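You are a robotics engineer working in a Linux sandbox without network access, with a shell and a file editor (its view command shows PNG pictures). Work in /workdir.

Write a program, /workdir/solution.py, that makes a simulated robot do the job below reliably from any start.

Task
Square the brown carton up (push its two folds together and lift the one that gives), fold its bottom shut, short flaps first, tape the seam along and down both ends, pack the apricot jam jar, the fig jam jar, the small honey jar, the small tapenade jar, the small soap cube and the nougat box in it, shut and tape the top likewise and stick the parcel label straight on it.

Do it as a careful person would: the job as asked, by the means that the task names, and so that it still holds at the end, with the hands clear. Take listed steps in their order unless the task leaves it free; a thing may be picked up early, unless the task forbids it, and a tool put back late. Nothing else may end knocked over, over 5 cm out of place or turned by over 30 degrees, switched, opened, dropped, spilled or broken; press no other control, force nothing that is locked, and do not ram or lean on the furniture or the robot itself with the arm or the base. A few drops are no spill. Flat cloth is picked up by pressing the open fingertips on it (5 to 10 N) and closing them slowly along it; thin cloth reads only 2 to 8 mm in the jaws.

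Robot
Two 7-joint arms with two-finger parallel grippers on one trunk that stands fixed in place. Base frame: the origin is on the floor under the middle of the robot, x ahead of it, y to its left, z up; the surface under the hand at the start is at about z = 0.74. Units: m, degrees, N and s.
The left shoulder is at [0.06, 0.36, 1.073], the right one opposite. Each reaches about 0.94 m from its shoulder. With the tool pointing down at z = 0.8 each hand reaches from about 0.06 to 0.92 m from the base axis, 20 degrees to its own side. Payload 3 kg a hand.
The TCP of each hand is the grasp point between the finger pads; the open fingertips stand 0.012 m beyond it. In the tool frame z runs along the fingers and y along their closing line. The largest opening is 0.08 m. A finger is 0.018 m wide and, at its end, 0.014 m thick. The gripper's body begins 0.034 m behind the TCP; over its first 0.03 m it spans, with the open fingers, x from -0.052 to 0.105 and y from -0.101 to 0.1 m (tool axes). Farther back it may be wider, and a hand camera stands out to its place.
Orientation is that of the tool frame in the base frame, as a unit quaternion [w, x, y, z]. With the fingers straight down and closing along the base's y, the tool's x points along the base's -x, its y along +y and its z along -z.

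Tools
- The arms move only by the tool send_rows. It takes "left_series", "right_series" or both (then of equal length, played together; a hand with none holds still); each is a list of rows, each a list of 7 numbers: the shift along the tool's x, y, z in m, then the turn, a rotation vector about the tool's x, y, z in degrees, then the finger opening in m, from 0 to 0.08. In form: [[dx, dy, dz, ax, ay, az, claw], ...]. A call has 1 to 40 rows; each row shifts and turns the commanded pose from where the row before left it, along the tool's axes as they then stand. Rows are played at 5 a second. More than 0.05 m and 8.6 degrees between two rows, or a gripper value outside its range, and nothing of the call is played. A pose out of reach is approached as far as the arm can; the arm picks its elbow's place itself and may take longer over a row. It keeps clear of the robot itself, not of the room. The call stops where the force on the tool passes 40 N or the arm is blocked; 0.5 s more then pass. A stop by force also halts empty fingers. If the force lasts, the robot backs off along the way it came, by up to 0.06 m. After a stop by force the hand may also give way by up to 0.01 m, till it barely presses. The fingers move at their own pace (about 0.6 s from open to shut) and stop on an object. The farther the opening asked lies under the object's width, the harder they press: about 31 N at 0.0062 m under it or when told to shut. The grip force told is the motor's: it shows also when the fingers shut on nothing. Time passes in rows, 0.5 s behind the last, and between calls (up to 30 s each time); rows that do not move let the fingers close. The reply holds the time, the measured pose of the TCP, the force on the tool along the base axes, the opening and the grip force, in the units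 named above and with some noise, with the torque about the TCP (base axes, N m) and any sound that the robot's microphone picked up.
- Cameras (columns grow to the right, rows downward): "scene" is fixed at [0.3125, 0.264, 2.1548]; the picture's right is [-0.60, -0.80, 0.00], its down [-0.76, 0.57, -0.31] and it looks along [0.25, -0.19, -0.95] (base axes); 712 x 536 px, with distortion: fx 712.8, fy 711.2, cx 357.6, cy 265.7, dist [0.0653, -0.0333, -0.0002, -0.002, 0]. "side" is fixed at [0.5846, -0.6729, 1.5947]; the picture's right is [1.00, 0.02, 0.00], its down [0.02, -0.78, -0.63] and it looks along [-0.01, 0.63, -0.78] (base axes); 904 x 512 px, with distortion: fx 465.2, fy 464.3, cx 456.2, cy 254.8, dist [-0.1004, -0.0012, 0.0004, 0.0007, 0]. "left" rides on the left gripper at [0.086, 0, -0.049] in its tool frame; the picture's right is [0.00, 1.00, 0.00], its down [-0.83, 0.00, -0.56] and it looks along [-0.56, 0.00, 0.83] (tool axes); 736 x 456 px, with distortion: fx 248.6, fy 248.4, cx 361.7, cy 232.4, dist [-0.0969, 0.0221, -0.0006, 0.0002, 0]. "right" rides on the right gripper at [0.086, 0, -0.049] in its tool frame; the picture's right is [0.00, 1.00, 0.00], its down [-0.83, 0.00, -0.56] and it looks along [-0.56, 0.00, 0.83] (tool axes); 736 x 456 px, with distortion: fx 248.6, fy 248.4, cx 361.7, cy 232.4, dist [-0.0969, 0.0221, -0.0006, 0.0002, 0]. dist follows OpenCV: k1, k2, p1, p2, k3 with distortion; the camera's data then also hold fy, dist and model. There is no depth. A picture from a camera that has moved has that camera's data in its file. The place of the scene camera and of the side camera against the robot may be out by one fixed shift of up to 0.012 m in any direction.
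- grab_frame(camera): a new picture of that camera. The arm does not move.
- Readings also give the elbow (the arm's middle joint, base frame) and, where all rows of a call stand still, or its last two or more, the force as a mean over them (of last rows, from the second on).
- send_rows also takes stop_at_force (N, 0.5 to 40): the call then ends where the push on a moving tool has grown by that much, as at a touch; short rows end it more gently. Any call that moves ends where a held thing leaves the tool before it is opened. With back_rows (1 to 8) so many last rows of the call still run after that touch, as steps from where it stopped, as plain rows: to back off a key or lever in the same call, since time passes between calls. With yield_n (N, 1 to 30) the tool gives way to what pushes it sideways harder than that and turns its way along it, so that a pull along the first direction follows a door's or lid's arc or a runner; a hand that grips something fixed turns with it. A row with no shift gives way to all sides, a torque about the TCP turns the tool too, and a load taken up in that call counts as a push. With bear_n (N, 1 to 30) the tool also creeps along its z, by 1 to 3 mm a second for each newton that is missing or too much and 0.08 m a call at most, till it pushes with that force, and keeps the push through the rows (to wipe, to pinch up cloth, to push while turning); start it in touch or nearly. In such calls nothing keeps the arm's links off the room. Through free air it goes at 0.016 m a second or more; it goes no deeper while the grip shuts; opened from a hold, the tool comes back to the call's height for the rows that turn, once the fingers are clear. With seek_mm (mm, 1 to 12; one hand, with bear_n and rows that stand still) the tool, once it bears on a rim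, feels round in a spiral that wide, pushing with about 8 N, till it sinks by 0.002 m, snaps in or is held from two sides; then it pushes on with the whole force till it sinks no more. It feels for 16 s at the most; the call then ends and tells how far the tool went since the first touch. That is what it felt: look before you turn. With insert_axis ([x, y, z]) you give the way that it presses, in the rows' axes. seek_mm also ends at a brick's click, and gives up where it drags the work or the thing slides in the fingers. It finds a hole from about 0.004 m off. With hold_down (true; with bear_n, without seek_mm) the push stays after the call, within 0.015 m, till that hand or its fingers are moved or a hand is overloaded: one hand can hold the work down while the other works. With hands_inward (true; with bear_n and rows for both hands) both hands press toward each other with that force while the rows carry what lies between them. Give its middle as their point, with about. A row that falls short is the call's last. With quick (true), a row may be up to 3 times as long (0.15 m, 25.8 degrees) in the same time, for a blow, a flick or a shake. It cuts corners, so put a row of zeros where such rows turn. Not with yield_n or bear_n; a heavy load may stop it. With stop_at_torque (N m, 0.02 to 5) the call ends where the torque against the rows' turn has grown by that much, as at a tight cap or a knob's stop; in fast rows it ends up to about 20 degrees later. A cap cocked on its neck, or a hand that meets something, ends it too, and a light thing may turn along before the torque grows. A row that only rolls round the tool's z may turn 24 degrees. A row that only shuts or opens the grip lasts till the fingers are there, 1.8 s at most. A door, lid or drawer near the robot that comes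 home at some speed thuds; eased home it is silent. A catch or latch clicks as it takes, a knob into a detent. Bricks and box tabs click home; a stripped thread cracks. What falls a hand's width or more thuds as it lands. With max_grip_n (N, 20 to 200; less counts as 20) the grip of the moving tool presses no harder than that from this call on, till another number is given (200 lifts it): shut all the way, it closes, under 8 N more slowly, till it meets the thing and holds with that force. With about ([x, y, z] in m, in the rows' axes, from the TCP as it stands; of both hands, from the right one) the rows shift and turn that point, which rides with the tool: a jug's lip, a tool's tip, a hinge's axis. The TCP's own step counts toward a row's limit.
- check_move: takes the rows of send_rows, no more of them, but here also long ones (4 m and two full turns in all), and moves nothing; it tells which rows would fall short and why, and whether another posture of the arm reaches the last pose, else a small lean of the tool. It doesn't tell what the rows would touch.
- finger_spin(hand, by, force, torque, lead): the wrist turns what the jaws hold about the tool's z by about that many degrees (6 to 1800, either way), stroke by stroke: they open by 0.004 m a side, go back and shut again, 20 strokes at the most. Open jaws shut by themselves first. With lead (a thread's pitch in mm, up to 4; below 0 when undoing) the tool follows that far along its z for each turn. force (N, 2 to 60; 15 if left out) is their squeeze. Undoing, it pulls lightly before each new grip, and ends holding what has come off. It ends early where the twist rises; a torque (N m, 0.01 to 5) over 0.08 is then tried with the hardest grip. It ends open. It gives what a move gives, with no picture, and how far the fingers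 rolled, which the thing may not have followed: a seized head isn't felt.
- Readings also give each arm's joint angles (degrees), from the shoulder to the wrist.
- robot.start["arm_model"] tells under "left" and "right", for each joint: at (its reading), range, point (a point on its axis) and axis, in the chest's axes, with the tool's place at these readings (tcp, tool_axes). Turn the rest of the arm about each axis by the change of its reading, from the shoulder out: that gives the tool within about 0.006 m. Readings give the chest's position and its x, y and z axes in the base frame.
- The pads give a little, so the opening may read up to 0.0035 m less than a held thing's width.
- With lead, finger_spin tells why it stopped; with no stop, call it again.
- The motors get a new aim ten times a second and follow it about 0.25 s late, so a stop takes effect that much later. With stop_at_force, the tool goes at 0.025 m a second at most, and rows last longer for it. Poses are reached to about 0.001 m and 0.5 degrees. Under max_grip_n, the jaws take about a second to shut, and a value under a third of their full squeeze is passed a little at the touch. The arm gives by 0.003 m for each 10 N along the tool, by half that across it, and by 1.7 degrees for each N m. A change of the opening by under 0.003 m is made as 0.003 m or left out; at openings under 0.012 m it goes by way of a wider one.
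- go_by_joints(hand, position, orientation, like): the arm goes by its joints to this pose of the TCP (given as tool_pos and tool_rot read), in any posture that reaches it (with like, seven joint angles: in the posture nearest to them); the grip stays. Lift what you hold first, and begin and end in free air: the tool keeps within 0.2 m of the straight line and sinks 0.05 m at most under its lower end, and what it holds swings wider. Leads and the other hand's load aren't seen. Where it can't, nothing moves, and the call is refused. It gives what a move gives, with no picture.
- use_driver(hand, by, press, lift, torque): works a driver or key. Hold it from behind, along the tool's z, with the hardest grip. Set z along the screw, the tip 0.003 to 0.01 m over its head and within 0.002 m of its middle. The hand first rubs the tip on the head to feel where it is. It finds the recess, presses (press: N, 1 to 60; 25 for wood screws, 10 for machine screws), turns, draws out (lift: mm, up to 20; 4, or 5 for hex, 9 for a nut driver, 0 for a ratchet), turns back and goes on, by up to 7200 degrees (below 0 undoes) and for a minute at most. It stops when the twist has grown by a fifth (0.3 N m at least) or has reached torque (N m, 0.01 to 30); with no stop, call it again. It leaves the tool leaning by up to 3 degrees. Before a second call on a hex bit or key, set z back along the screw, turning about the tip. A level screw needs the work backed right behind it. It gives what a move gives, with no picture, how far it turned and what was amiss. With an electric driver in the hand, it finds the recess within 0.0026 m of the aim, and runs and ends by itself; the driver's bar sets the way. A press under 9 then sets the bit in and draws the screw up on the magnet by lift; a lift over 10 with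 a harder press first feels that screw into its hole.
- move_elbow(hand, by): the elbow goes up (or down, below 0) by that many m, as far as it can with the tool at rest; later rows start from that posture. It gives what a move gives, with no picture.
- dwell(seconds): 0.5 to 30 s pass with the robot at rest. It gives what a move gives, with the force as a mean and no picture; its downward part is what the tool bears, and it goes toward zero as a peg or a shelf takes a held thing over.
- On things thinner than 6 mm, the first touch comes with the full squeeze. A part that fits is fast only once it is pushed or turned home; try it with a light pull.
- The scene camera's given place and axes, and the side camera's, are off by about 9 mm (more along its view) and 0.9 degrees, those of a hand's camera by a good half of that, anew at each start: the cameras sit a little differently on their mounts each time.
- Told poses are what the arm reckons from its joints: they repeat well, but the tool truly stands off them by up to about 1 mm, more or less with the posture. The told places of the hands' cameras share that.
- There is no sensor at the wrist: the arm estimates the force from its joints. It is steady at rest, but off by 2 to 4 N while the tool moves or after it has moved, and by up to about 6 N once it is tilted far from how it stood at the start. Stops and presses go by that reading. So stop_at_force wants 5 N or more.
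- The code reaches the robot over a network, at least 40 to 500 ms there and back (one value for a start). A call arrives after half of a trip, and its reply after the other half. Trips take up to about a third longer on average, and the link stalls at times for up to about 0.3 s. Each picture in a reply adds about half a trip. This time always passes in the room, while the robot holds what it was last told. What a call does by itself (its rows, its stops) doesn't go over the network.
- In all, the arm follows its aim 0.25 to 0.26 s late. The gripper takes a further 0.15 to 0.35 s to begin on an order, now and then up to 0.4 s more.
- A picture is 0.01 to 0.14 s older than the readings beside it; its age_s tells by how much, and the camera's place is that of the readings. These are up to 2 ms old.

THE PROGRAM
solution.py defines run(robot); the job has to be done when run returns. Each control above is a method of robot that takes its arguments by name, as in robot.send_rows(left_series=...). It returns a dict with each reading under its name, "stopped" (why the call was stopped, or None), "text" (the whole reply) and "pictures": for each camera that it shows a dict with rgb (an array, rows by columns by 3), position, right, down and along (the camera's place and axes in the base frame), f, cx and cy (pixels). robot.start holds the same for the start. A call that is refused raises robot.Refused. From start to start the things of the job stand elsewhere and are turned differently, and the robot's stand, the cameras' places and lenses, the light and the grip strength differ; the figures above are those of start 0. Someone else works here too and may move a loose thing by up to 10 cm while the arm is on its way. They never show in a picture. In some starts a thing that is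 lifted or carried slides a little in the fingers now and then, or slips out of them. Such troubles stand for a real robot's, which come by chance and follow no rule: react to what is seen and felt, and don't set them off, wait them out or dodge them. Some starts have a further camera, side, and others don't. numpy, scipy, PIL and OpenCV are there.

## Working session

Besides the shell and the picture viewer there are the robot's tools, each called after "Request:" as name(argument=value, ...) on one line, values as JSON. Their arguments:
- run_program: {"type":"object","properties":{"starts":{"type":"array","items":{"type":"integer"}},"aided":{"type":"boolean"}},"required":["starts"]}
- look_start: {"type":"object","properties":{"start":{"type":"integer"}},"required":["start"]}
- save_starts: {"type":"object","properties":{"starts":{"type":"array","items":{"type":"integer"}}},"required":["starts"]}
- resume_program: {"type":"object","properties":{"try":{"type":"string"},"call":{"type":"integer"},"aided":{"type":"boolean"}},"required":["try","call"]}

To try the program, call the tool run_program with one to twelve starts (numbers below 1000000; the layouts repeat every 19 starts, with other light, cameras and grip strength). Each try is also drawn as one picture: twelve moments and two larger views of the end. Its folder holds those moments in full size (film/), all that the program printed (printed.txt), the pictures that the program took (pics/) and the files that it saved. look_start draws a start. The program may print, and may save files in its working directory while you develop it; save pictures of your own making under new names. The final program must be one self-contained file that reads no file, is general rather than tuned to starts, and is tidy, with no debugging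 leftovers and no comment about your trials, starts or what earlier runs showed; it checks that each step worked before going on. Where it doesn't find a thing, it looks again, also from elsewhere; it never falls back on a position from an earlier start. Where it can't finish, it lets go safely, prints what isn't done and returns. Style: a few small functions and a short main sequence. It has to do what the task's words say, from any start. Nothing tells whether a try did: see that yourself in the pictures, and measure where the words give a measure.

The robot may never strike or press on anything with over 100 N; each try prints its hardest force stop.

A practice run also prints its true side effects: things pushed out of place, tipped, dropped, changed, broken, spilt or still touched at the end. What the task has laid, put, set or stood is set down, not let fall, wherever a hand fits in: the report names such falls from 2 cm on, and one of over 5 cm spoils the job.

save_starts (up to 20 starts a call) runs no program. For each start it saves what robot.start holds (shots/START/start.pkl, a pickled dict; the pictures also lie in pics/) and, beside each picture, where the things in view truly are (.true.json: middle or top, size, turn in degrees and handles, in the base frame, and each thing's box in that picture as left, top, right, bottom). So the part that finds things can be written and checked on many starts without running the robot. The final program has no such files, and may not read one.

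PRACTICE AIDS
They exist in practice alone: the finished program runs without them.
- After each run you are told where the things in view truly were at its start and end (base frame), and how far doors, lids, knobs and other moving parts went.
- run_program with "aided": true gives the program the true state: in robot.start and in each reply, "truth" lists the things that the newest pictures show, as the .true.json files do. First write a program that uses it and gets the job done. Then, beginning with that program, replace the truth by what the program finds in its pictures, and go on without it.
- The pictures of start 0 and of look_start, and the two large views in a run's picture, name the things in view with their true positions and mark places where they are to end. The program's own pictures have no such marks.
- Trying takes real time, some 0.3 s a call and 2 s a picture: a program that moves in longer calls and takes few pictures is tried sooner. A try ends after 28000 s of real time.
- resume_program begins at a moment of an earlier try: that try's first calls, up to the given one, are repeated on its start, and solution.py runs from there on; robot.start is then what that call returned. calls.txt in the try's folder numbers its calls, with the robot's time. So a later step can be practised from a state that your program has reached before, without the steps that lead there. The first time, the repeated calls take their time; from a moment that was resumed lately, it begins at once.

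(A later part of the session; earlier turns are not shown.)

```bash
cd /workdir; cat src/c_box.py
```

```text
# ---------------------------------------------------------------- squaring and turning the carton

LYING = {'flat': flat_shape(), 'tube': lying_shape(0.1025, 0.0725, (-1, 1)), 'on end': lying_shape(0.0725, 0.1025, (-1,))}
UPRIGHT, AJAR, SHUT = (0, 0, 0, 0), (90, 90, 52, 52), (90, 90, 90, 90)


class Box(namedtuple('Box', 'x y yaw form height', defaults=(0.0,))):
    """The carton: its form is a way of lying or, where it stands, the angles of its flaps. The seam runs `along`."""

    @property
    def shape(self):
        return LYING.get(self.form) or box_shape(self.height, self.form)

    @property
    def along(self):
        return turn(Z, self.yaw) @ X

    @property
    def across(self):
        return turn(Z, self.yaw) @ Y

    def at(self, along=0.0, across=0.0, up=0.0):
        return vec(self.x, self.y, TABLE + self.height + up) + along * self.along + across * self.across

    def hinge(self, side):
        if abs(side @ self.along) > 0.5:
            return self.at(up=-0.0045) + HALF_LONG * side
        return self.at(up=-0.0015) + HALF_WIDE * side


def raised(poses, by):
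    return {h: (p[0] + by * Z, *p[1:]) for h, p in poses.items()}


def free_place(wanted, half, yaw, things, xs):
    """The place near `wanted`, at one of the xs, where an oblong keeps clear of the things (x, y, radius)."""
    def merit(place):
        beyond = np.abs((things[:, :2] - place) @ turn(Z, yaw)[:2, :2]) - half
        room = np.linalg.norm(np.maximum(beyond, 0), axis=1) + np.minimum(beyond.max(1), 0) - things[:, 2]
        return min(room.min(), 0.02) - 0.05 * np.linalg.norm(place - wanted)
    return max((vec(x, y) for x in xs for y in wanted[1] + np.arange(-0.12, 0.121, 0.005)), key=merit)


def drag_flat(arms, flat, goal):
    """Presses on the middle of the flat carton and draws it over the table."""
    hand, middle, end = 'left' if flat.y > 0 else 'right', flat.at(up=0.0155), goal.at(up=0.0155)
    arms.home()
    arms.move({hand: [(middle + 0.1 * Z,), (middle + 0.013 * Z,)]})
    arms.move({hand: [(middle,), (end + 0.005 * unit(end - middle),)]}, 0.01)
    arms.shift(hand, 0.1 * Z)


def at_folds(x, y, yaw, squeeze, angle=2, leans=(12, 12), press=0.0):
    """Both hands at the folds of the carton, which lies flat around (x, y) and is opened by `angle`."""
    u = turn(Z, yaw) @ X
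    fixed = vec(x, y, TABLE + 0.006) - (0.17 - squeeze) * u
    gives = (vec(x, y, TABLE + 0.0078 + 0.14 * sin(angle) - press)
             + (0.03 + 0.14 * cos(angle) + 0.003 * sin(angle) - squeeze) * u)
    left, right = lean(-u, -leans[0], -1), lean(u, -leans[1], -1)
    return {'left': (fixed + left @ vec(0.009, 0, -0.0075), left, 0.05),
            'right': (gives + right @ vec(0.009, 0, -0.001), right, 0.05)}


def slide_flat(arms, flat, place):
    """Takes the flat carton by its folds and slides it to `place`, its folds left and right."""
    arms.follow([raised(at_folds(*flat[:3], 0.025), up) for up in (0.1, 0.022)], 0.03)
    arms.follow([raised(at_folds(*flat[:3], -0.012), up) for up in (0.018, 0.001)] + [at_folds(*flat[:3], 0.002)], 0.005)
    arms.follow([at_folds(*pose, 0.002) for pose in np.linspace(flat[:3], (*place, -90), 7)], 0.015, 4)


def open_tube(arms, x, y):
    """Pushes the folds together, lifts the one that gives and bends the tube past square."""
    def opened(angle, shift=0.105, squeeze=0.003, left=-15):
        back = max(0.0, 0.0273 - 0.0655 / np.tan(np.radians(angle)))       # the wall meets the left hand's body
        press = np.interp(angle, (50, 85, 100, 150), (0, 0.008, 0.008, 0.003))
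        leans = left, np.interp(angle, (30, 45, 85), (12, 25, 40))
        poses = at_folds(x, y - shift, -90, squeeze, angle, leans, press)
        poses['left'] = (poses['left'][0] + back * Y + 0.0055 * (left < 0) * Z, *poses['left'][1:])
        return poses

    arms.follow([at_folds(x, y, -90, 0.003), raised(at_folds(x, y, -90, 0.003), 0.02)]
                + [raised(at_folds(x, y, -90, s, leans=(-2, -2)), 0.02) for s in (0.003, 0.009)], 0.003, 4)
    arms.follow([opened(20, 0, 0.006, 10), opened(30, 0, 0.004, 10), opened(38, 0, 0.004, 10)], 0.007)
    arms.follow([opened(38, 0.05, 0.004, 8), opened(45, 0.105, 0.004, 0)], 0.012)
    arms.follow([opened(55, squeeze=0.004)], 0.004)
    arms.follow([opened(a) for a in (65, 75, 85, 93, 100)], 0.008)
    arms.move({'left': [(arms.aim['left'][0] + by,) for by in (vec(0, 0.01, 0.03), vec(0, 0.14, 0.2))]})
    arms.move({'right': [opened(a, squeeze=0.002)['right'] for a in arc(107, 137, 6)]}, 0.012)
    arms.call('dwell', seconds=8)                   # the creases take a while to set
    arms.move({'right': [opened(a, squeeze=0)['right'] for a in arc(130, 80, 10)]}, 0.012)
    arms.shift('right', vec(0, -0.02, 0.08), step=0.02)


def square_up(arms, flat, tube):
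    slide_flat(arms, flat, (tube.x, tube.y + 0.02))
    open_tube(arms, tube.x, tube.y + 0.02)


def pinch_card(arms):
    if not 0.0005 < arms.grip('right', 0.0) < 0.008:
        raise Failed('the fingers did not find the flap')


def stand_up(arms, lying, end):
    """Pinches the upper flap of the lying carton and stands it as `end`, with that flap on top."""
    reach = HALF_WIDE if end.yaw else HALF_LONG
    grasp, target = lying.at(-0.092, 0, 2 * reach + 0.002), end.at(up=0.0435) + reach * X
    level, halfway, upright = (turn(Y, a) @ frame(X, -Y) for a in (0, 45, 90))
    arms.home('left')
    arms.move({'right': [(grasp - 0.03 * X + 0.12 * Z, upright, 0.05), (grasp - 0.06 * X + 0.08 * Z, halfway),
                         (grasp - 0.05 * lying.along, turn(Z, lying.yaw) @ level)]})
    arms.go('right', grasp, step=0.015)
    pinch_card(arms)
    arms.move({'right': [(vec(*grasp[:2], 1.0),), (vec(*(grasp + target)[:2] / 2, 1.03), halfway),
                         (vec(*target[:2], 1.0), upright), (target + 0.02 * Z,)]}, 0.025, 6)
    arms.go('right', target, step=0.006)
    arms.grip('right', 0.03)
    arms.shift('right', 0.08 * Z)


def swing_round(arms, box, end):
    """Pinches the far long flap and turns the standing carton till it stands as `end`."""
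    grasp, target = (b.hinge(-b.across) + (FLAP - 0.025) * Z for b in (box, end))
    arms.home('left')
    arms.move({'right': [(grasp + 0.08 * Z, down(box.yaw), 0.04), (grasp,)]}, 0.03)
    pinch_card(arms)
    arms.move({'right': [(grasp + 0.01 * Z,), (target + 0.01 * Z, down(end.yaw)), (target,)]}, 0.01, 6)
    arms.grip('right', 0.03)
    arms.shift('right', 0.08 * Z)


def tip_over(arms, box, goal):
    """Takes the carton between both hands and stands it on an end, open toward the robot."""
    def poses(corner, roll, gap, yaw=0.0):
        rot = turn(Z, yaw) @ turn(Y, roll - 50)
        return {h: (corner + rot @ (s * (0.0835 + gap) - 0.024 * Z), rot @ lean(s, 8, -1), 0.024)
                for h, s in SIDES.items()}

    start, end = box.at(-0.103), goal.at(0.05, 0, 0.206)
    arms.follow([poses(start + 0.12 * Z, 50, 0.08, box.yaw), poses(start + 0.06 * Z, 0, 0.06, box.yaw)])
    for hand in HANDS:
        arms.posture(hand, (7, 16, 36, 137, -107, 41, 46))
    arms.follow([poses(start + 0.02 * Z, 0, 0.02, box.yaw), poses(start, 0, 0.012, box.yaw)])
    arms.follow([poses(start, 0, -0.004, box.yaw)], 0.004)
    arms.follow([poses(start + (end - start) * r / 90 * (X + Y) + (0.206 * sin(r) + ON_FLAPS * (cos(r) - 1) + 0.02) * Z,
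                       r, -0.004, box.yaw * (1 - r / 90)) for r in arc(0, 90)], 0.02, 5)
    arms.follow([poses(end, 90, -0.004), poses(end, 90, 0.015)], 0.005)
    arms.follow([poses(end + 0.1 * Z - 0.04 * X, 50, 0.06)])


# ---------------------------------------------------------------- flaps

def on_flap(box, side, angle, rot, claw, face=1, gap=0.0):
    """Pose that touches a flap's outer (1) or inner (-1) face. Angle 0 is upright, 90 shut."""
    radius = np.interp(angle, (30, 70), (0.054, 0.04))
    tilt = np.degrees(np.arctan2(rot[:, 2] @ side, -rot[2, 2]))
    edge = box.hinge(side) + FLAP * (Z * cos(angle) - side * sin(angle))
    angle = max(angle, tilt) if face > 0 else min(angle, tilt)      # else its edge meets the finger's side
    outward, normal = Z * cos(angle) - side * sin(angle), face * (side * cos(angle) + Z * sin(angle))
    return touch(edge - (FLAP - radius) * outward, normal, rot, claw, gap + 0.0015)


def bend_pair(arms, box, left, first, last, leans, camera=-1):
    """Bends two opposite flaps, the left hand's toward `left`, to an angle and eases them back to rest.

    `leans` holds how far each hand leans outward at a flap that is spread and at one that is upright.
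    """
    first, last = vec(*first), np.broadcast_to(last, 2)
    face, ways = np.sign(last[0] - first[0]), np.abs(last - first)
    rest = last - face * np.minimum(ways, 60)

    def poses(angles, gap=0.0):
        return {h: on_flap(box, s, a, lean(s, np.interp(a, (-50, 0), tilts), camera), 0.06, face, gap)
                for h, s, a, tilts in zip(HANDS, (left, -left), angles, leans)}
    arms.follow([raised(poses(first, 0.018), 0.07), poses(first, 0.018)])
    arms.follow([poses(first + face * np.minimum(a, ways)) for a in arc(0, ways.max())], 0.01)
    arms.follow([poses(a) for a in arc(last, rest)] + [raised(poses(rest, 0.01), 0.08)], 0.02)


def bend_long(arms, box, last, leans):
    bend_pair(arms, box, box.across, box.form[2:], last, [leans] * 2)


def bend_short(arms, box, last):
    """Bends the short flaps from the sides or, where the seam points ahead, from the near and the far end."""
    if box.yaw > 45:
        bend_pair(arms, box, box.along, box.form[1::-1], last, [(75, 75)] * 2, 1)
    else:
        arms.move({'left': (box.at(-0.15, 0.15, 0.17), down(0)), 'right': (box.at(0.1, -0.15, 0.17), down(90))})
        bend_pair(arms, box, -box.along, box.form[:2], last, [(10, 28), (0, 14)])


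def on_seam(box, up, swing=45, lift=0):
    """Left hand with one finger on the left flap; swung round that finger, the other one comes onto the right flap."""
    side, fingers = turn(Z, swing) @ box.across, turn(Z, swing) @ box.along
    return touch(box.at(-0.008, 0.029, up) - 0.037 * fingers, Z, turn(side, lift) @ lean(side, 30, -1), 0.06)


def fold_long_flaps(arms, box):
    """Holds the short flaps down and folds the long ones over them; the left hand keeps them shut."""
    holder = lean(box.across, 20)

    def hold(up):
        return touch(box.at(across=0.0085, up=up), Z, holder, 0.08)

    def right(angle, gap=0.0):
        pos, rot, claw = on_flap(box, -box.across, angle, lean(-box.across, 70), 0.02, gap=gap)
        return pos + 0.03 * box.along, rot, claw

    def left(angle, gap=0.0):
        pos, rot, claw = on_flap(box, box.across, angle, lean(box.across, 30, -1), 0.06, gap=gap)
        return pos - 0.045 * box.along, rot, claw

    arms.move({'left': [(box.at(0, 0.1, 0.17), down(), 0.08), hold(0.1)],
               'right': [(box.at(0.03, -0.17, 0.12), down()), right(-30, 0.015)]})
    if box.form not in (AJAR, SHUT):
        arms.move({'left': [hold(0.05), hold(-0.0045)]}, 0.008)
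    unloaded = arms.reading['right_force'][2]
    arms.move({'right': [right(a) for a in arc(-30, 60)]}, 0.008)
    note('flap force', arms.reading['right_force'][2], unloaded)  #D
    if box.form not in (AJAR, SHUT) and arms.reading['right_force'][2] < unloaded + 2.5:
        raise Failed('the long flap is not under the fingers')
    arms.shift('left', -0.11 * holder[:, 2], step=0.02)
    arms.move({'left': [(box.at(-0.04, 0.16, 0.15), down()), (box.at(-0.04, 0.16, 0.13), left(0)[1]), left(-30, 0.025)]})
    arms.move({'left': [left(a) for a in arc(-30, 60)]}, 0.008)
    arms.follow([{'left': left(a), 'right': right(a)} for a in (75, 90)], 0.006)
    arms.move({'left': [on_seam(box, -0.001, swing, 5) for swing in arc(0, 45)] + [on_seam(box, -0.0045)]}, 0.008, 6)
    arms.move({'right': [right(80), (box.at(0.03, -0.15, 0.12),)]}, 0.025)


# ---------------------------------------------------------------- tape

ROLLER = vec(-0.188, -0.034, 0.0)       # the gun's roller, seen from the hand that holds it
TAB = 0.052                             # how far the roller runs down the end walls


def on_handle(gun):
    return placed((-0.046, -0.016, TABLE + 0.029), gun)[0, 0], down(gun[2])


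def grip_gun(arms, grasp, rot, force=200):
    """Takes the handle as deep as the hand gets down; returns by how much that falls short."""
    arms.go('right', grasp + 0.2 * Z, rot, 0.055)
    arms.go('right', grasp, step=0.005, stop_at_force=10)
    short = arms.aim['right'][0][2] - grasp[2]
    if short > 0.001:
        arms.shift('right', 0.003 * Z)
    if short > 0.016 or abs(arms.grip('right', 0.0, max_grip_n=force) - 0.022) > 0.003:
        raise Failed('the fingers did not find the handle of the tape gun')
    return short


def lay_gun(arms, gun, height):
    """Carries the held gun at this height over the table to the pose `gun` and lays it down."""
    grasp, rot = on_handle(gun)
    over = grasp + height * Z
    arms.move({'right': [(vec(*arms.aim['right'][0][:2], over[2]),), (over, rot), (grasp + 0.025 * Z,)]}, 0.015, 5)
    arms.go('right', grasp, step=0.0025, stop_at_force=8)
    arms.grip('right', 0.05)
    arms.shift('right', 0.15 * Z)


def topple_gun(arms, gun):
    """Eases the gun, which stands on an edge, over onto its plate."""
    fits = {side: fit([arms.view('right')], standing_gun_shape(side), gun, (0.04, 0.04, 10)) for side in (1, -1)}
    side = max(fits, key=lambda side: fits[side][1])
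    gun = fits[side][0]
    note('topple', fits)  #D
    over_roll = placed((0.012, 0, TABLE + 0.097), gun)[0, 0]
    arms.move({'right': [(over_roll + 0.14 * Z, down((gun[2] + 90) % 180 - 90), 0.08), (over_roll + 0.1 * Z,)]})
    arms.go('right', over_roll, step=0.005, stop_at_force=8)
    arms.shift('right', 0.075 * side * turn(Z, gun[2]) @ Y, step=0.005, stop_at_force=10)
    arms.shift('right', 0.14 * Z)


def flip_gun(arms, gun, goal):
    """Lifts the upturned gun by the end of its handle, so that it swings down in a light grip, and lays it over at `goal`."""
    def swung(pose, side, angle, height=0.285):
        return placed((0.145 - 0.285 * cos(angle), 0.016 * side, TABLE + 0.029 + height * sin(angle)), pose)[0, 0]

    grip_gun(arms, swung(gun, 1, 0), down((gun[2] + 90) % 180 - 90), force=20)
    half_turn = 180 * (abs(gun[2]) < 90) + goal[2]
    arms.move({'right': [(swung(gun, 1, a),) for a in arc(0, 60)] + [(swung(gun, 1, 90, 0.3),)]}, 0.015)
    arms.move({'right': [(swung(goal, -1, 90, 0.3), down(half_turn / 2)),
                         (None, turn(turn(Z, goal[2]) @ Y, -20) @ down(half_turn))]}, 0.02, 6)
    arms.go('right', swung(goal, -1, 90, 0.24), step=0.003, stop_at_force=6)
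    height = arms.aim['right'][0][2] - TABLE - 0.029
    arms.move({'right': [(swung(goal, -1, a, height),) for a in arc(90, 0)]}, 0.012)
    arms.grip('right', 0.05, max_grip_n=200)
    arms.move({'right': [(swung(goal, -1, 0) + 0.2 * Z, down(half_turn)), (None, down(half_turn / 2)), (None, down())]})


def gun_pose(box, along, up, tilt, across=0.0):
    """Hand pose that puts the roller's axle there; `tilt` swings the handle toward the robot."""
    rot = turn(box.across, -tilt) @ frame(box.across, Z)
    return box.at(along, across, up) - rot @ ROLLER, rot


def gun_rising(box, gun):
    """Hand poses that bring the gun upright over its own place, with its nose just above the table."""
    grasp, rot = on_handle(gun)
    first, last = grasp + rot @ ROLLER + 0.03 * Z, vec(0.68, min(gun[1], box.y - 0.19), TABLE + 0.07)
    poses = []
    for part, pitch, swing in zip(np.linspace(0, 1, 7), (0, 20, 40, 55, 68, 82, 100), (0, 0, 10, 30, 55, 80, 90)):
        rot = turn(Z, gun[2] + part * (box.yaw - gun[2])) @ turn(Y, pitch) @ turn(X, swing) @ down()
        poses.append((first + part * (last - first) - rot @ ROLLER, rot))
    return poses


def roll(arms, box, points, step=0.008, twist=4.0):
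    """Leads the roller through the points; returns how far it is then held back (along, up), 0.45 mm a newton."""
    arms.move({'right': [gun_pose(box, *p) for p in points]}, step, twist)
    (pos, rot), (aim, aim_rot) = arms.pose('right'), arms.aim['right']
    lag = pos - aim + (rot - aim_rot) @ ROLLER
    return vec(lag @ box.along, lag[2], 0)


def press_roller(arms, box, point, way, give, free):
    """Moves the roller from `point` along `way`, and no farther, till the card holds it back by `give`."""
    width, gone, length = arms.width('right'), 0.0, np.linalg.norm(way)
    while True:
        held = (roll(arms, box, [point + gone * unit(way)], 0.004) - free) @ unit(give)
        miss, prised = np.linalg.norm(give) - held, arms.width('right') > width + 0.0004
        if miss < 0.0004 or prised or gone >= length:
            return point + gone * unit(way)
        gone = min(length, gone + max(0.8 * miss, 0.001))


def run_tape(arms, box):
    """Rolls tape up the far wall, along the seam and down the near wall while the left hand holds the carton."""
    def behind(gap, up):
        return touch(box.at(end, 0.005, up), box.along, lean(box.across, 15, -1), 0.0, gap)

    end, flank = HALF_LONG + 0.0015, lean(box.across, 45, -1)
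    roll(arms, box, [(end + 0.03, -TAB, -10, -0.125), (end + 0.028, -TAB, -10)], 0.02)
    free = roll(arms, box, [(end + 0.022, -TAB, -10)])
    far = press_roller(arms, box, vec(end + 0.012, -TAB, -10), -0.013 * X, vec(0.0062, 0, 0), free)[0] - 0.001
    roll(arms, box, [(far, -0.002, -10)])
    roll(arms, box, [(far - 0.004 + 0.012 * cos(a), 0.014 * sin(a), -10) for a in (30, 60, 90)], 0.004)
    up = press_roller(arms, box, vec(far - 0.014, 0.011, -10), -0.01 * Y, vec(0, 0.0028, 0), free)[1]
    roll(arms, box, [(end - 0.04, up, -5), (0.036, up, -5)])
    arms.move({'left': [on_seam(box, 0.004)] + [touch(box.at(-0.02, 0.05, z), Z, flank, 0.08) for z in (0.004, -0.004)]}, 0.01, 6)
    roll(arms, box, [(-0.017, up, 0), (-0.047, up, 20), (-0.072, up - 0.001, 40), (0.008 - end, up - 0.001, 55)])
    roll(arms, box, [(-end - 0.004, up + 0.003, 62), (-end - 0.017, 0.012, 70), (-end - 0.026, -0.006, 78)], 0.004)
    free = roll(arms, box, [(-end - 0.021, -0.006, 78)], 0.004)
    arms.move({'left': [touch(box.at(-0.02, 0.05, 0.03), Z, flank, 0.08), behind(0.014, 0.03), behind(0.008, -0.018)]}, 0.02)
    arms.move({'left': behind(-0.001, -0.018)}, 0.004)
    near = press_roller(arms, box, vec(-end - 0.014, -0.006, 78), 0.012 * X, vec(-0.0028, -0.0022, 0), free)[0] + 0.001
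    roll(arms, box, [(near, -TAB, 78)], 0.005)
    roll(arms, box, [(near, -TAB, 55), (near - 0.001, -TAB, 46), (near - 0.001, -TAB, 36)], twist=3)     # the blade cuts
    roll(arms, box, [(near - 0.035, -TAB, 36), (near - 0.035, -TAB + 0.01, 30, -0.13)], 0.02)
    arms.move({'left': [behind(0.01, -0.018), behind(0.01, 0.06), (box.at(-0.05, 0.22, 0.2), lean(Y, 0, -1), 0.08)]})


# ---------------------------------------------------------------- packing

def over_good(good, at, up=0.0):
    end, row = good.slot
    yaw = 0 if end else (at[2] + 135) % 90 - 45
    rot = turn(Z, yaw) @ lean(Y, -10 if row > 0 else 0, -1)     # leaning lifts the camera clear of the left flap
    return vec(*at[:2], TRAY + good.height - good.grip + 0.012 + up), rot, 0.066


def take_good(arms, good, at):
    """Looks at the thing once more from just above it, and takes it."""
    arms.move({'left': [over_good(good, at, 0.13), over_good(good, at, 0.07)]})
    at, merit = fit([arms.view('left')], good_shape(good, TRAY), at, (0.015, 0.015, 0 if good.slot[0] else 10))
    if merit < CLEAR:
        raise Failed(f'the {good.name} is no longer there')
    arms.move({'left': over_good(good, at, 0.03)})
    blocked = arms.move({'left': over_good(good, at)}, 0.005, stop_at_force=10)
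    if blocked or abs(arms.grip('left', 0.02) - good.width) > 0.008:
        raise Failed(f'the fingers did not find the {good.name}')


def put_good(arms, box, good):
    """Stands the held thing in its slot."""
    end, row = good.slot
    tilt = turn(Z, box.yaw) @ turn(Y, -15 * end)    # keeps the outer finger off the end wall
    base = box.at(0.066 * end, 0.003 + 0.033 * row, 0.008 + 0.007 * abs(end) - box.height)
    held, rot, _ = over_good(good, (0, 0, 0))
    target = base + (held[2] - TRAY) * tilt[:, 2]
    if not end:                                     # the hand is as long as the carton and stays above it
        target[2] = box.at(up=-0.033 + 0.003 * (row > 0))[2]
    arms.move({'left': [(vec(*arms.aim['left'][0][:2], 0.94),), (vec(*target[:2], 0.94), tilt @ rot), (target + 0.04 * Z,)]}, 0.025)
    arms.go('left', target, step=0.008)
    arms.grip('left', arms.width('left') + 0.008)
    arms.move({'left': [(target + 0.02 * tilt[:, 2],), (vec(*target[:2], 0.93),)]}, 0.02)


# ---------------------------------------------------------------- label

Pinch = namedtuple('Pinch', 'roll skew at_feeder at_carton')     # how the hand holds the label; the arm's postures
PINCHES = (Pinch(1, 35, (10, 18, -5, 140, -110, 50, 45), (45, 27, 9, 120, -70, 68, 25)),
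           Pinch(-1, 8, (-25, 16, 3, 138, 115, 38, -55), (20, 20, 18, 130, -120, 25, -125)))
LABEL_AT = (-0.008, 0.027)


def on_label(pinch, bend, ahead, pitch, claw=0.0):
    """Hand pose, one finger above the other, that holds the label's end just behind the point where it bends."""
    way = ahead * cos(pitch) - Z * sin(pitch)
    rot = frame(way, pinch.roll * np.cross(ahead, Z)) @ turn(Y, pinch.skew)
    return bend - 0.022 * way - 0.012 * rot[:, 2], rot, claw


def take_label(arms, label):
    """Pinches the end that overhangs the feeder and peels the label off."""
    ahead = turn(Z, label[2]) @ X
    pinch = PINCHES[int(label[2] - np.degrees(np.arctan2(label[1] + 0.36, label[0] - 0.06)) > 12)]
    bend = vec(*label[:2], FEEDER + 0.002) - 0.019 * ahead
    arms.move({'right': on_label(pinch, bend - 0.02 * ahead + 0.2 * Z, ahead, 90, 0.06)})
    arms.posture('right', pinch.at_feeder, *on_label(pinch, bend + 0.15 * Z, ahead, 35)[:2])
    arms.move({'right': on_label(pinch, bend - 0.04 * ahead + 0.028 * Z, ahead, 35, 0.06)})
    arms.move({'right': on_label(pinch, bend, ahead, 35, 0.06)}, 0.01)
    arms.grip('right', 0.0)
    grasp = arms.aim['right'][0]
    arms.move({'right': [(grasp + up * Z + on * ahead,) for up, on in ((0.05, 0.018), (0.13, 0.025), (0.2, 0))]}, 0.008)
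    snap('label_held', 'right')  #D
    return pinch


def lay_label(arms, box, pinch):
    """Sets the free end down, holds it there with the left hand and draws the finger out from under the other end."""
    def hold(along, up, claw=0.0):
        return on_label(pinch, box.at(LABEL_AT[0] + along, LABEL_AT[1], up), box.along, 40, claw)

    def press(along, up, tilt=0, aside=0.0):
        return touch(box.at(LABEL_AT[0] + along, LABEL_AT[1] + aside, up), Z, lean(box.along, tilt, -1), 0.03)

    midway = np.mean([pinch.at_feeder, pinch.at_carton], 0), *on_label(pinch, box.at(0, -0.2, 0.2), box.along, 80)[:2]
    arms.go('left', box.at(0.02, 0.38, 0.22), lean(Y, 0, -1), 0.03)
    arms.posture('right', *midway)
    arms.posture('right', pinch.at_carton, *hold(0, 0.18)[:2])
    arms.move({'right': hold(0, 0.09)}, 0.02)
    snap('label_over', 'right', 'left')  #D
    arms.move({'right': [hold(-0.001, 0.049), hold(-0.011, 0.035), hold(-0.016, 0.02), hold(-0.018, 0.008)]}, 0.005)
    snap('label_down', 'right', 'left')  #D
    arms.move({'left': [press(0.042, 0.12, 20, 0.18), press(0.042, 0.025, 32, 0.04), press(0.042, 0.012, 32)]})
    arms.move({'left': [press(0.042, -0.005, 32), ()]}, 0.005)
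    snap('label_pressed', 'right', 'left')  #D
    arms.grip('right', 0.014)
    arms.move({'right': [hold(-0.045, 0.008, 0.014), hold(-0.07, 0.015, 0.014)]}, 0.005)
    snap('label_out', 'right', 'left')  #D
    arms.move({'right': [(box.at(-0.12, -0.1, 0.07),), (box.at(-0.08, -0.2, 0.2),)]})
    arms.posture('right', *midway)
    arms.posture('right', USUAL, box.at(-0.04, -0.28, 0.24), down())
    dabs = [press(along, up) for along in (0.012, -0.012, -0.032, -0.046) for up in (0.012, -0.005, -0.005, 0.012)]
    arms.move({'left': [press(0.042, 0.015, 32), press(0.012, 0.02)] + dabs}, 0.007)
```

```bash
cd /workdir; cat src/d_job.py src/y_dev.py
```

```text
# ---------------------------------------------------------------- looking

TRIES = 3
SURVEY = ((0.45, 0.28, 1.08, 0, 0), (0.58, 0.36, 1.0, 60, 0), (0.6, 0.42, 0.98, 60, 34),     # x, y, z, yaw, tilt
          (0.66, 0.3, 0.98, 0, 34), (0.58, 0.24, 1.0, -60, 0), (0.52, 0.36, 0.98, 0, 0), (0.58, 0.16, 1.04, 0, 0))
VIEWPOINTS = ((0.65, 0.28), (0.65, 0.5), (0.8, 0.35), (0.52, 0.35), (0.65, 0.1))


def calibrate(arms):
    """Looks over the table from several poses to learn how the cameras sit on the hands."""
    pictures = {h: [] for h in HANDS}
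    arms.home()
    for x, y, z, yaw, tilt in SURVEY:
        arms.move({h: (vec(x, 0, z) + y * s, turn(Z, yaw * s[1]) @ lean(-X, -tilt, -1)) for h, s in SIDES.items()})
        for hand in HANDS:
            pictures[hand].append(arms.view(hand).picture)
    arms.errors, arms.views = {h: mount_error(pictures[h]) for h in HANDS}, {}


def first_match(view, shapes, guess, spans):
    """Merit, number and pose of the first of the shapes that matches clearly, else of the best one."""
    found = []
    for number, shape in enumerate(shapes):
        pose, merit = fit([view], shape, guess, spans)
        found.append((merit, number, pose))
        if merit > CLEAR:
            break
    return max(found)


def find(arms, hand, name, shapes, spin, last=None):
    """Looks for a thing from above where it last was, else from elsewhere; returns its pose and its shape's number."""
    spots = [vec(x, y * SIDES[hand][1], 0) for x, y in VIEWPOINTS]
    for spot in spots if last is None else [last, *spots]:
        for _ in range(2):
            over = vec(min(spot[0] - 0.03, 0.74), spot[1], 0.98)
            if np.linalg.norm(arms.aim[hand][0] - over) > 0.001:
                with suppress(Failed):
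                    arms.go(hand, over, down(), 0.08)
            merit, number, pose = first_match(arms.view(hand), shapes, spot, (0.2, 0.2, spin))
            if merit > CLEAR and (last is None or np.linalg.norm((pose - spot)[:2]) < 0.05):
                return vec(*pose[:2], (pose[2] + 180) % 360 - 180), number
            if merit < FAIR:
                break
            spot = pose
    raise Failed(f'the {name} is nowhere to be seen')


def find_good(arms, good, last=None):
    return find(arms, 'left', good.name, [good_shape(good, TRAY)], 0 if good.slot[0] else 45, last)[0]


def find_gun(arms, last=None):
    """The gun's pose, and how it rests."""
    shapes = [gun_shape(1), gun_shape(-1), standing_gun_shape(1), standing_gun_shape(-1)]
    pose, number = find(arms, 'right', 'tape gun', shapes, 180, last)
    return pose, ('roll up', 'plate up', 'on edge', 'on edge')[number]


def find_label(arms, last=None):
    return find(arms, 'right', 'label', [label_shape(FEEDER, 'slate')], 90, last)[0]


def see_carton(arms, *guesses, hands=HANDS):
    """Looks at the carton; returns the guess that fits best, moved to where the carton is."""
    top = max(guess.shape.lines[..., 2].max() for guess in guesses)
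    for back, aside in ((0.04, 0.2), (0.1, 0.26), (-0.03, 0.17)):
        arms.park({h: vec(guesses[0].x - back, guesses[0].y, max(top + 0.17, 1.04)) + aside * SIDES[h] for h in hands})
        fits = [(*fit([arms.view(h) for h in hands], guess.shape, vec(*guess[:3]),
                      (0.14, 0.25, 180) if guess.form == 'flat' else (0.11, 0.11, 40)), guess) for guess in guesses]
        pose, merit, guess = max(fits, key=lambda found: found[1])
        if merit > FAIR:
            return Box(*pose, *guess[3:])
    raise Failed('the carton is not to be seen in the form that it should have')


def is_taped(arms, box):
    """Whether tape lies on both sides of the seam, all along it, and down both end walls."""
    def tape_at(hand, points):
        return arms.view(hand).read('orange', arms.view(hand).pixels(np.array([points]))) > 0.05

    seam = [box.at(along, across) for along in np.linspace(-0.09, 0.09, 7) for across in (-0.01, 0.01)]
    along_seam = np.mean(tape_at('left', seam) | tape_at('right', seam)) > 0.9
    arms.move({'left': (box.at(-0.18, 0.2, 0.16), down(-25)), 'right': (box.at(0.15, -0.17, 0.14), down(110))})
    down_ends = [tape_at(hand, [box.at(end, across, -depth) for across in (-0.01, 0, 0.01) for depth in (0.01, 0.02, 0.03)]).mean()
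                 for hand, end in zip(HANDS, (-HALF_LONG, HALF_LONG))]
    note('tape', along_seam, down_ends)  #D
    return along_seam and min(down_ends) > 0.6


def is_packed(arms, box, good):
    arms.go('left', box.at(-0.01, 0, 0.16), down(), 0.08)
    slot = vec(*box.at(0.066 * good.slot[0], 0.033 * good.slot[1])[:2], box.yaw)
    return fit([arms.view('left')], good_shape(good, TABLE + 0.006), slot, (0.02, 0.02, 0 if good.slot[0] else 25))[1] > FAIR


# ---------------------------------------------------------------- the job

class Job:
    """The steps of the job, each of which is checked and, if need be, done again."""

    def __init__(self, arms):
        self.arms, self.box, self.goods, self.gun, self.label, self.line = arms, None, {}, None, None, 0.0

    def advance(self, goal, act, *details):
        """Acts on the carton till it is seen to be like `goal`."""
        for _ in range(TRIES):
            box, halfway = self.box, []
            with self.arms.trying():
                act(self.arms, box, *details or [goal])
            if details:
                halfway = [box._replace(form=form) for form in set(product(*zip(box.form, goal.form)))]
            self.box = see_carton(self.arms, *dict.fromkeys([goal, box, *halfway]))
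            if self.box[3:] == goal[3:] and abs(self.box.yaw - goal.yaw) < 30:
                return
        raise Failed('the carton does not take the form that it should')

    def bend(self, form, act, *details):
        self.advance(self.box._replace(form=form), act, *details)

    def look_round(self):
        calibrate(self.arms)
        self.goods = {good: find_good(self.arms, good) for good in GOODS}
        self.gun, self.label = find_gun(self.arms)[0], find_label(self.arms)
        self.box = see_carton(self.arms, Box(0.62, 0, -90, 'flat'))

    def square_up(self):
        gun = placed([(0.035, 0.0075, 0.048), (-0.06, -0.017, 0.02), (-0.12, -0.017, 0.02)], self.gun)[0]
        things, flat = np.vstack([gun, *((x, y, 0.06) for x, y, _ in self.goods.values())]), self.box
        self.line = np.clip(free_place(vec(0.585, -0.02), (0.115, 0.14), 0, things, [0.585])[1], -0.08, 0.045)
        room = free_place(vec(*flat[:2]), (0.205, 0.118), flat.yaw, things, np.linspace(0.56, 0.73 - 0.17 * abs(cos(flat.yaw)), 8))
        if np.linalg.norm(room - flat[:2]) > 0.012:         # the hands need room at its folds
            self.advance(Box(*room, *flat[2:]), drag_flat)
        x, y = free_place(vec(0.57, (self.box.y - 0.01) / 2), (0.205, 0.118), -90, things, [0.57])
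        self.advance(Box(x, y - 0.02, 0, 'tube'), square_up)

    def fold_bottom(self):
        self.advance(Box(0.6, self.line, 90, UPRIGHT, ON_FLAPS), stand_up)
        self.bend((53, 53, 0, 0), bend_short, 112)
        self.advance(self.box._replace(x=0.61, y=self.line, yaw=0), swing_round)
        self.bend((53, 53, -27, 0), bend_long, (-58, -26), (5, 5))

    def turn_over(self):
        self.advance(Box(0.57, self.line, 0, 'on end'), tip_over)
        self.advance(Box(0.57, self.line, 0, UPRIGHT, ON_BOTTOM), stand_up)
        self.bend((0, 0, -76, -65), bend_long, (-148, -125), (0, 5))
        self.bend((-50, -50, -76, -65), bend_short, -100)

    def pack(self, good):
        self.arms.home('right')
        for _ in range(TRIES):
            at = self.goods[good] = find_good(self.arms, good, self.goods[good])
            with self.arms.trying('left'):
                take_good(self.arms, good, at)
                put_good(self.arms, self.box, good)
            if is_packed(self.arms, self.box, good):
                return
            self.box = see_carton(self.arms, self.box, hands=['left'])
        raise Failed(f'the {good.name} does not get into the carton')

    def fold_top(self):
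        self.box = see_carton(self.arms, self.box)
        self.bend((57, 57, -76, -65), bend_short, 116)
        self.bend((57, 57, -27, -27), bend_long, 0, (35, 35))

    def take_gun(self):
        """Takes the gun by its handle; where the hand finds no room to get down, it first moves the gun a little."""
        for _ in range(TRIES + 1):
            self.gun = find_gun(self.arms, self.gun)[0]
            with self.arms.trying('right'):
                if grip_gun(self.arms, *on_handle(self.gun)) < 0.004:
                    return
                lay_gun(self.arms, self.gun + 0.015 * Y, 0.025)
        raise Failed('the hand does not get hold of the tape gun')

    def restore_gun(self):
        """Sees that the gun lies in its place with its roll up, however it came down."""
        gun = self.gun
        for _ in range(3 * TRIES):
            gun, rest = find_gun(self.arms, gun)
            if rest == 'roll up' and is_near(gun, self.gun, 0.012, 8):
                return
            with self.arms.trying('right'):
                if rest == 'on edge':
                    topple_gun(self.arms, gun)
                elif rest == 'plate up':
                    flip_gun(self.arms, gun, self.gun)
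                else:
                    grip_gun(self.arms, *on_handle(gun))
                    lay_gun(self.arms, self.gun, 0.09)
        raise Failed('the tape gun does not get back to its place')

    def shut(self):
        """Folds the long flaps over the short ones, where the left hand keeps them."""
        for _ in range(TRIES):
            with self.arms.trying():
                fold_long_flaps(self.arms, self.box)
                self.box = see_carton(self.arms, self.box._replace(form=SHUT), hands=['right'])
                return
            self.box = see_carton(self.arms, self.box, self.box._replace(form=AJAR))
        raise Failed('the long flaps do not get shut')

    def seal(self):
        for _ in range(2 * TRIES):
            self.shut()
            self.take_gun()
            with self.arms.trying():
                self.arms.move({'right': gun_rising(self.box, self.gun)}, 0.02, 5)
                run_tape(self.arms, self.box)
                self.arms.move({'right': gun_rising(self.box, self.gun)[::-1]}, 0.02, 5)
                lay_gun(self.arms, self.gun, 0.03)
            self.arms.home('left')
            self.restore_gun()
            self.box = see_carton(self.arms, self.box, self.box._replace(form=AJAR))
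            if self.box.form == SHUT and is_taped(self.arms, self.box):
                return self.arms.home()
        raise Failed('the tape does not lie as it should')

    def stick_label(self):
        for _ in range(TRIES):
            self.label = find_label(self.arms, self.label)
            with self.arms.trying():
                lay_label(self.arms, self.box, take_label(self.arms, self.label))
            self.box = box = see_carton(self.arms, self.box)
            pose, merit = fit([self.arms.view(h) for h in HANDS], label_shape(box.at()[2]), vec(*box[:3]), (0.05, 0.05, 30))
            note('label off', turn(Z, -box.yaw)[:2, :2] @ (pose - box[:3])[:2], pose[2] - box.yaw, merit)  #D
            if merit > CLEAR and abs(pose[2] - box.yaw) < 8:
                return
        raise Failed('the label does not lie straight on the carton')


def is_near(pose, other, distance, degrees):
    return np.linalg.norm((pose - other)[:2]) < distance and abs(pose[2] - other[2]) < degrees


def run(robot):
    job = Job(Arms(robot))
    steps = [('find the things', job.look_round), ('square the carton up', job.square_up),
             ('fold the bottom', job.fold_bottom), ('shut and tape the bottom', job.seal), ('turn the carton over', job.turn_over),
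             *((f'pack the {good.name}', partial(job.pack, good)) for good in GOODS),
             ('fold the top', job.fold_top), ('shut and tape the top', job.seal), ('stick the label on', job.stick_label),
             ('take the hands clear', job.arms.home)]
    steps = prepare(job, steps)  #D
    for done, (_, step) in enumerate(steps):
        try:
            step()
        except Failed as trouble:
            abort(trouble)  #D
            job.arms.let_go()
            print(f'Stopped, as {trouble}. Not done:', '; '.join(text for text, _ in steps[done:]))
            return


# ================= development harness
import builtins, json, sys, time
def print(*a, **k):
    with open('log.txt', 'a') as f: builtins.print(*a, file=f)
np.set_printoptions(precision=4, suppress=True, linewidth=200)
def f0(v, k=1): return ','.join('%.0f' % x for x in np.asarray(v)*k)
K3 = vec(1e3, 1e3, 1)
SKIP = ('call', 'move', 'go', 'shift', 'grip', 'follow', 'view', 'posture', 'home', 'fit', 'tape_at', 'snap', 'note', 'who', 'first_match')
def who():
    f = sys._getframe(2)
    while f.f_code.co_name in SKIP or f.f_code.co_name[0] == '<': f = f.f_back
    return f.f_code.co_name
class Spy:
    def __init__(s, robot): s.r = robot; s.n = CALL0; s.start = robot.start; s.Refused = robot.Refused; s.truth = {}; s.all = {}; s.take(robot.start); s.tag = None
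    def take(s, rep):
        if rep.get('truth'): s.truth = {t['name']: t for t in rep['truth']}; s.all.update(s.truth)
    def __getattr__(s, k):
        def call(**kw):
            s.n += 1; w = who(); rep = getattr(s.r, k)(**kw); s.take(rep)
            if k == 'grab_frame':
                p = rep['pictures'][kw['camera']]
                with open('looks.jsonl', 'a') as f:
                    f.write(json.dumps(dict(tag=s.tag or w, cam=kw['camera'], call=s.n, position=list(map(float, p['position'])), truth=s.truth, err=list(A.errors.get(kw['camera'], [])),
                        pose=[A.pose(h)[0].tolist()+A.pose(h)[1].ravel().tolist()+[A.width(h)] for h in HANDS]))+'\n')
                return rep
            notes = [l.replace('heard: ', '') for l in rep.get('text', '').split('\n') if ': [' not in l and '_width' not in l and '_grasp' not in l and not l.startswith(('clock', 'stop'))]
            hs = [h for h in HANDS if h+'_series' in kw or kw.get('hand') == h]
            print(f'#{s.n} {w}', *[f"|{h[0]} {f0(rep[h+'_tool_pos'],1e3)} e {f0(vec(*rep[h+'_tool_pos'])-A.aim[h][0],1e3)} F {f0(rep[h+'_force'])}" + (f" w {1e3*rep[h+'_width']:.1f}" if rep[h+'_grasp_force'] > 3 else '') for h in hs],
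                  '|', state(), *(['NOTE', notes] if notes else []), *(['STOP', rep['stopped'][:90]] if rep.get('stopped') else []))
            return rep
        return call
def state():
    T = A.robot.truth; c = T.get('brown carton', {}); i = T.get('brown carton inside', {}); g = T.get('green tape gun')
    a = {''.join(w[0] for w in k.split()[2:4]).upper(): t['now'] for k, t in T.items() if 'now' in t and 'carton' in k}
    w = [180-v if k == 'BW' else v for k, v in a.items() if k[1] == 'W']
    return ('th %.0f ' % w[0] if w else '') + ' '.join('%s:%.0f' % kv for kv in sorted(a.items()) if kv[0][1] != 'W' and abs(kv[1]) > 1.5) + (f" in {f0(i['top'],1000)} y{i['yaw']:.0f}" if i else '')
def note(*a): print('   >', *a)
def snap(tag, *cams):
    A.robot.tag = tag
    for c in cams: A.robot.grab_frame(camera=c)
    A.robot.tag = None
def truly(name):
    t = A.robot.truth.get(name) or A.robot.all.get(name)
    return t and f"true {f0(t['centre'],1e3)} y{t['yaw']:.0f} t{t['tilt']:.0f}"
def logged(fn, show):
    def wrapper(*a, **k):
        MERITS.clear(); t = time.process_time()
        try: r = fn(*a, **k)
        except Failed: print('   >', fn.__name__, 'FAILED', MERITS); raise
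        print(f'   > {A.robot.n}', fn.__name__, show(r, *a), MERITS[-8:], '%.0fs' % (time.process_time()-t)); return r
    return wrapper
MERITS = []; _fit = fit
def fit(*a):
    r = _fit(*a); MERITS.append(round(float(r[1]), 2)); return r
FULL = {'tape gun': 'green tape gun', 'label': 'parcel label'}
find = logged(find, lambda r, a, h, name, *_: f'{name} {f0(r[0],K3)} n{r[1]} {truly(FULL.get(name, name))}')
see_carton = logged(see_carton, lambda r, *_: f'{f0(r[:3],K3)} {r.form} | {state()}')
is_packed = logged(is_packed, lambda r, a, b, g: f'{r} {g.name} box {f0(b[:3],K3)} {truly(g.name)}')
def abort(trouble):
    print('FAILED', trouble); snap('abort', 'scene', 'left', 'right')
def lit(v): return np.round(np.asarray(v, float), 5).tolist()
def prepare(job, steps):
    def wrap(i, text, step):
        def go():
            b = job.box
            print(f'== {i} {text} t={A.reading.get("clock")} STATE', dict(step=i, call=A.robot.n, errors={h: lit(e) for h, e in A.errors.items()}, box=b and (*lit(b[:3]), *b[3:]), goods=[lit(p) for p in job.goods.values()],
                  gun=None if job.gun is None else lit(job.gun), label=None if job.label is None else lit(job.label), line=float(job.line)))
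            step()
        return text, go
    steps = [wrap(i, *s) for i, s in enumerate(steps)]
    if STATE:
        A.errors = {h: vec(*e) for h, e in STATE['errors'].items()}; job.box = Box(*STATE['box']); job.goods = dict(zip(GOODS, np.array(STATE['goods'])))
        job.gun, job.label, job.line = vec(*STATE['gun']), vec(*STATE['label']), STATE['line']; steps = steps[STATE['step']:]
    return experiment(job, steps)
_run, _Arms = run, Arms
def Arms(robot):
    global A
    A = _Arms(robot); return A
def run(robot): _run(Spy(robot))
```

```bash
cd /workdir; for s in 4 13; do ./L 061_start$s | grep -v "^ *[0-9.]* *$" | head -90; done
```

```text
runs/061_start4 15:47:07
 > 3 find tape gun 678,-338,-2 n0 true 674,-336,769 y-4 t0 [.84] 7s
 > 5 find label 672,-516,1 n0 true 670,-513,815 y-89 t0 [.44,.83] 2s
== label 2 [.714,-.402,3.0] -.02
== label 8 [.689,-.404,-7.0] -.08
== label 14 [.715,-.356,-17.0] .045
 > 74 find tape gun 678,-338,-2 n0 true 674,-336,769 y-4 t0 [.85] 4s
 > [-20.1,49.4,4.9,79.1,76.5,101.2,61.1]
 > 88 find tape gun 677,-337,-1 n0 true 673,-335,769 y-2 t0 [.86] 4s
== drop 3
 > 88 find tape gun 677,-337,-1 n0 true 673,-335,769 y-2 t0 [.86] 4s
 > 98 find tape gun 602,-321,-6 n0 true 599,-319,769 y-7 t0 [.74,.86] 9s
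 > 109 find tape gun 679,-338,-1 n0 true 675,-336,769 y-2 t0 [.81,.87] 9s
== drop 5
 > 109 find tape gun 679,-338,-1 n0 true 675,-336,769 y-2 t0 [.87] 4s
 > find FAILED [.14,.29,.19,.23,.12,.33,.19,.24,.04,.05,.19,.2,.14,.19,.18,.24,.14,.26,.21,.24,.29,.28,.54,.76,.2,.24,.35,.53]
GUN FAILED the tape gun is nowhere to be seen
runs/061_start13 15:47:07
 > 3 find tape gun 618,-204,-1 n0 true 619,-202,769 y-2 t0 [.85] 6s
 > 3 find label 638,-364,14 n0 true 640,-364,815 y-76 t0 [.91] 1s
== label 5 [.733,-.415,2.0] -.02
== label 11 [.674,-.517,12.0] -.08
== label 17 [.664,-.419,15.0] .045
 > 72 find tape gun 618,-204,-1 n0 true 619,-202,769 y-2 t0 [.87] 4s
 > [-12.8,45.3,11.1,86.9,80.7,88.6,58.7]
 > 86 find tape gun 617,-203,-1 n0 true 618,-201,769 y-1 t0 [.88] 5s
== drop 4
 > 86 find tape gun 617,-203,-1 n0 true 618,-201,769 y-1 t0 [.88] 4s
 > 108 find tape gun 697,56,-20 n1 true 697,57,775 y-19 t176 [.01,.02,.01,.01,.39,.72,.36,.85] 126s
Trouble: a pose was out of reach
#113 let_go |r 731,60,1022 e 1,1,262 F -0,1,-4 w 21.9 | th 2 in 533,158,813 y-89 STOP stopped in row 1 (right hand): the force on the tool changed by as much as was asked; the 
 > find FAILED [.26,.21,.52,.67,.22,.27,.53,.54,.02,.06,.01,.01,.01,.04,.01,.01,.02,.06,.01,.01,.01,.02,.01,.01,.16,.07,.38,.53,.29,.22,.66]
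GUN FAILED the tape gun is nowhere to be seen
```

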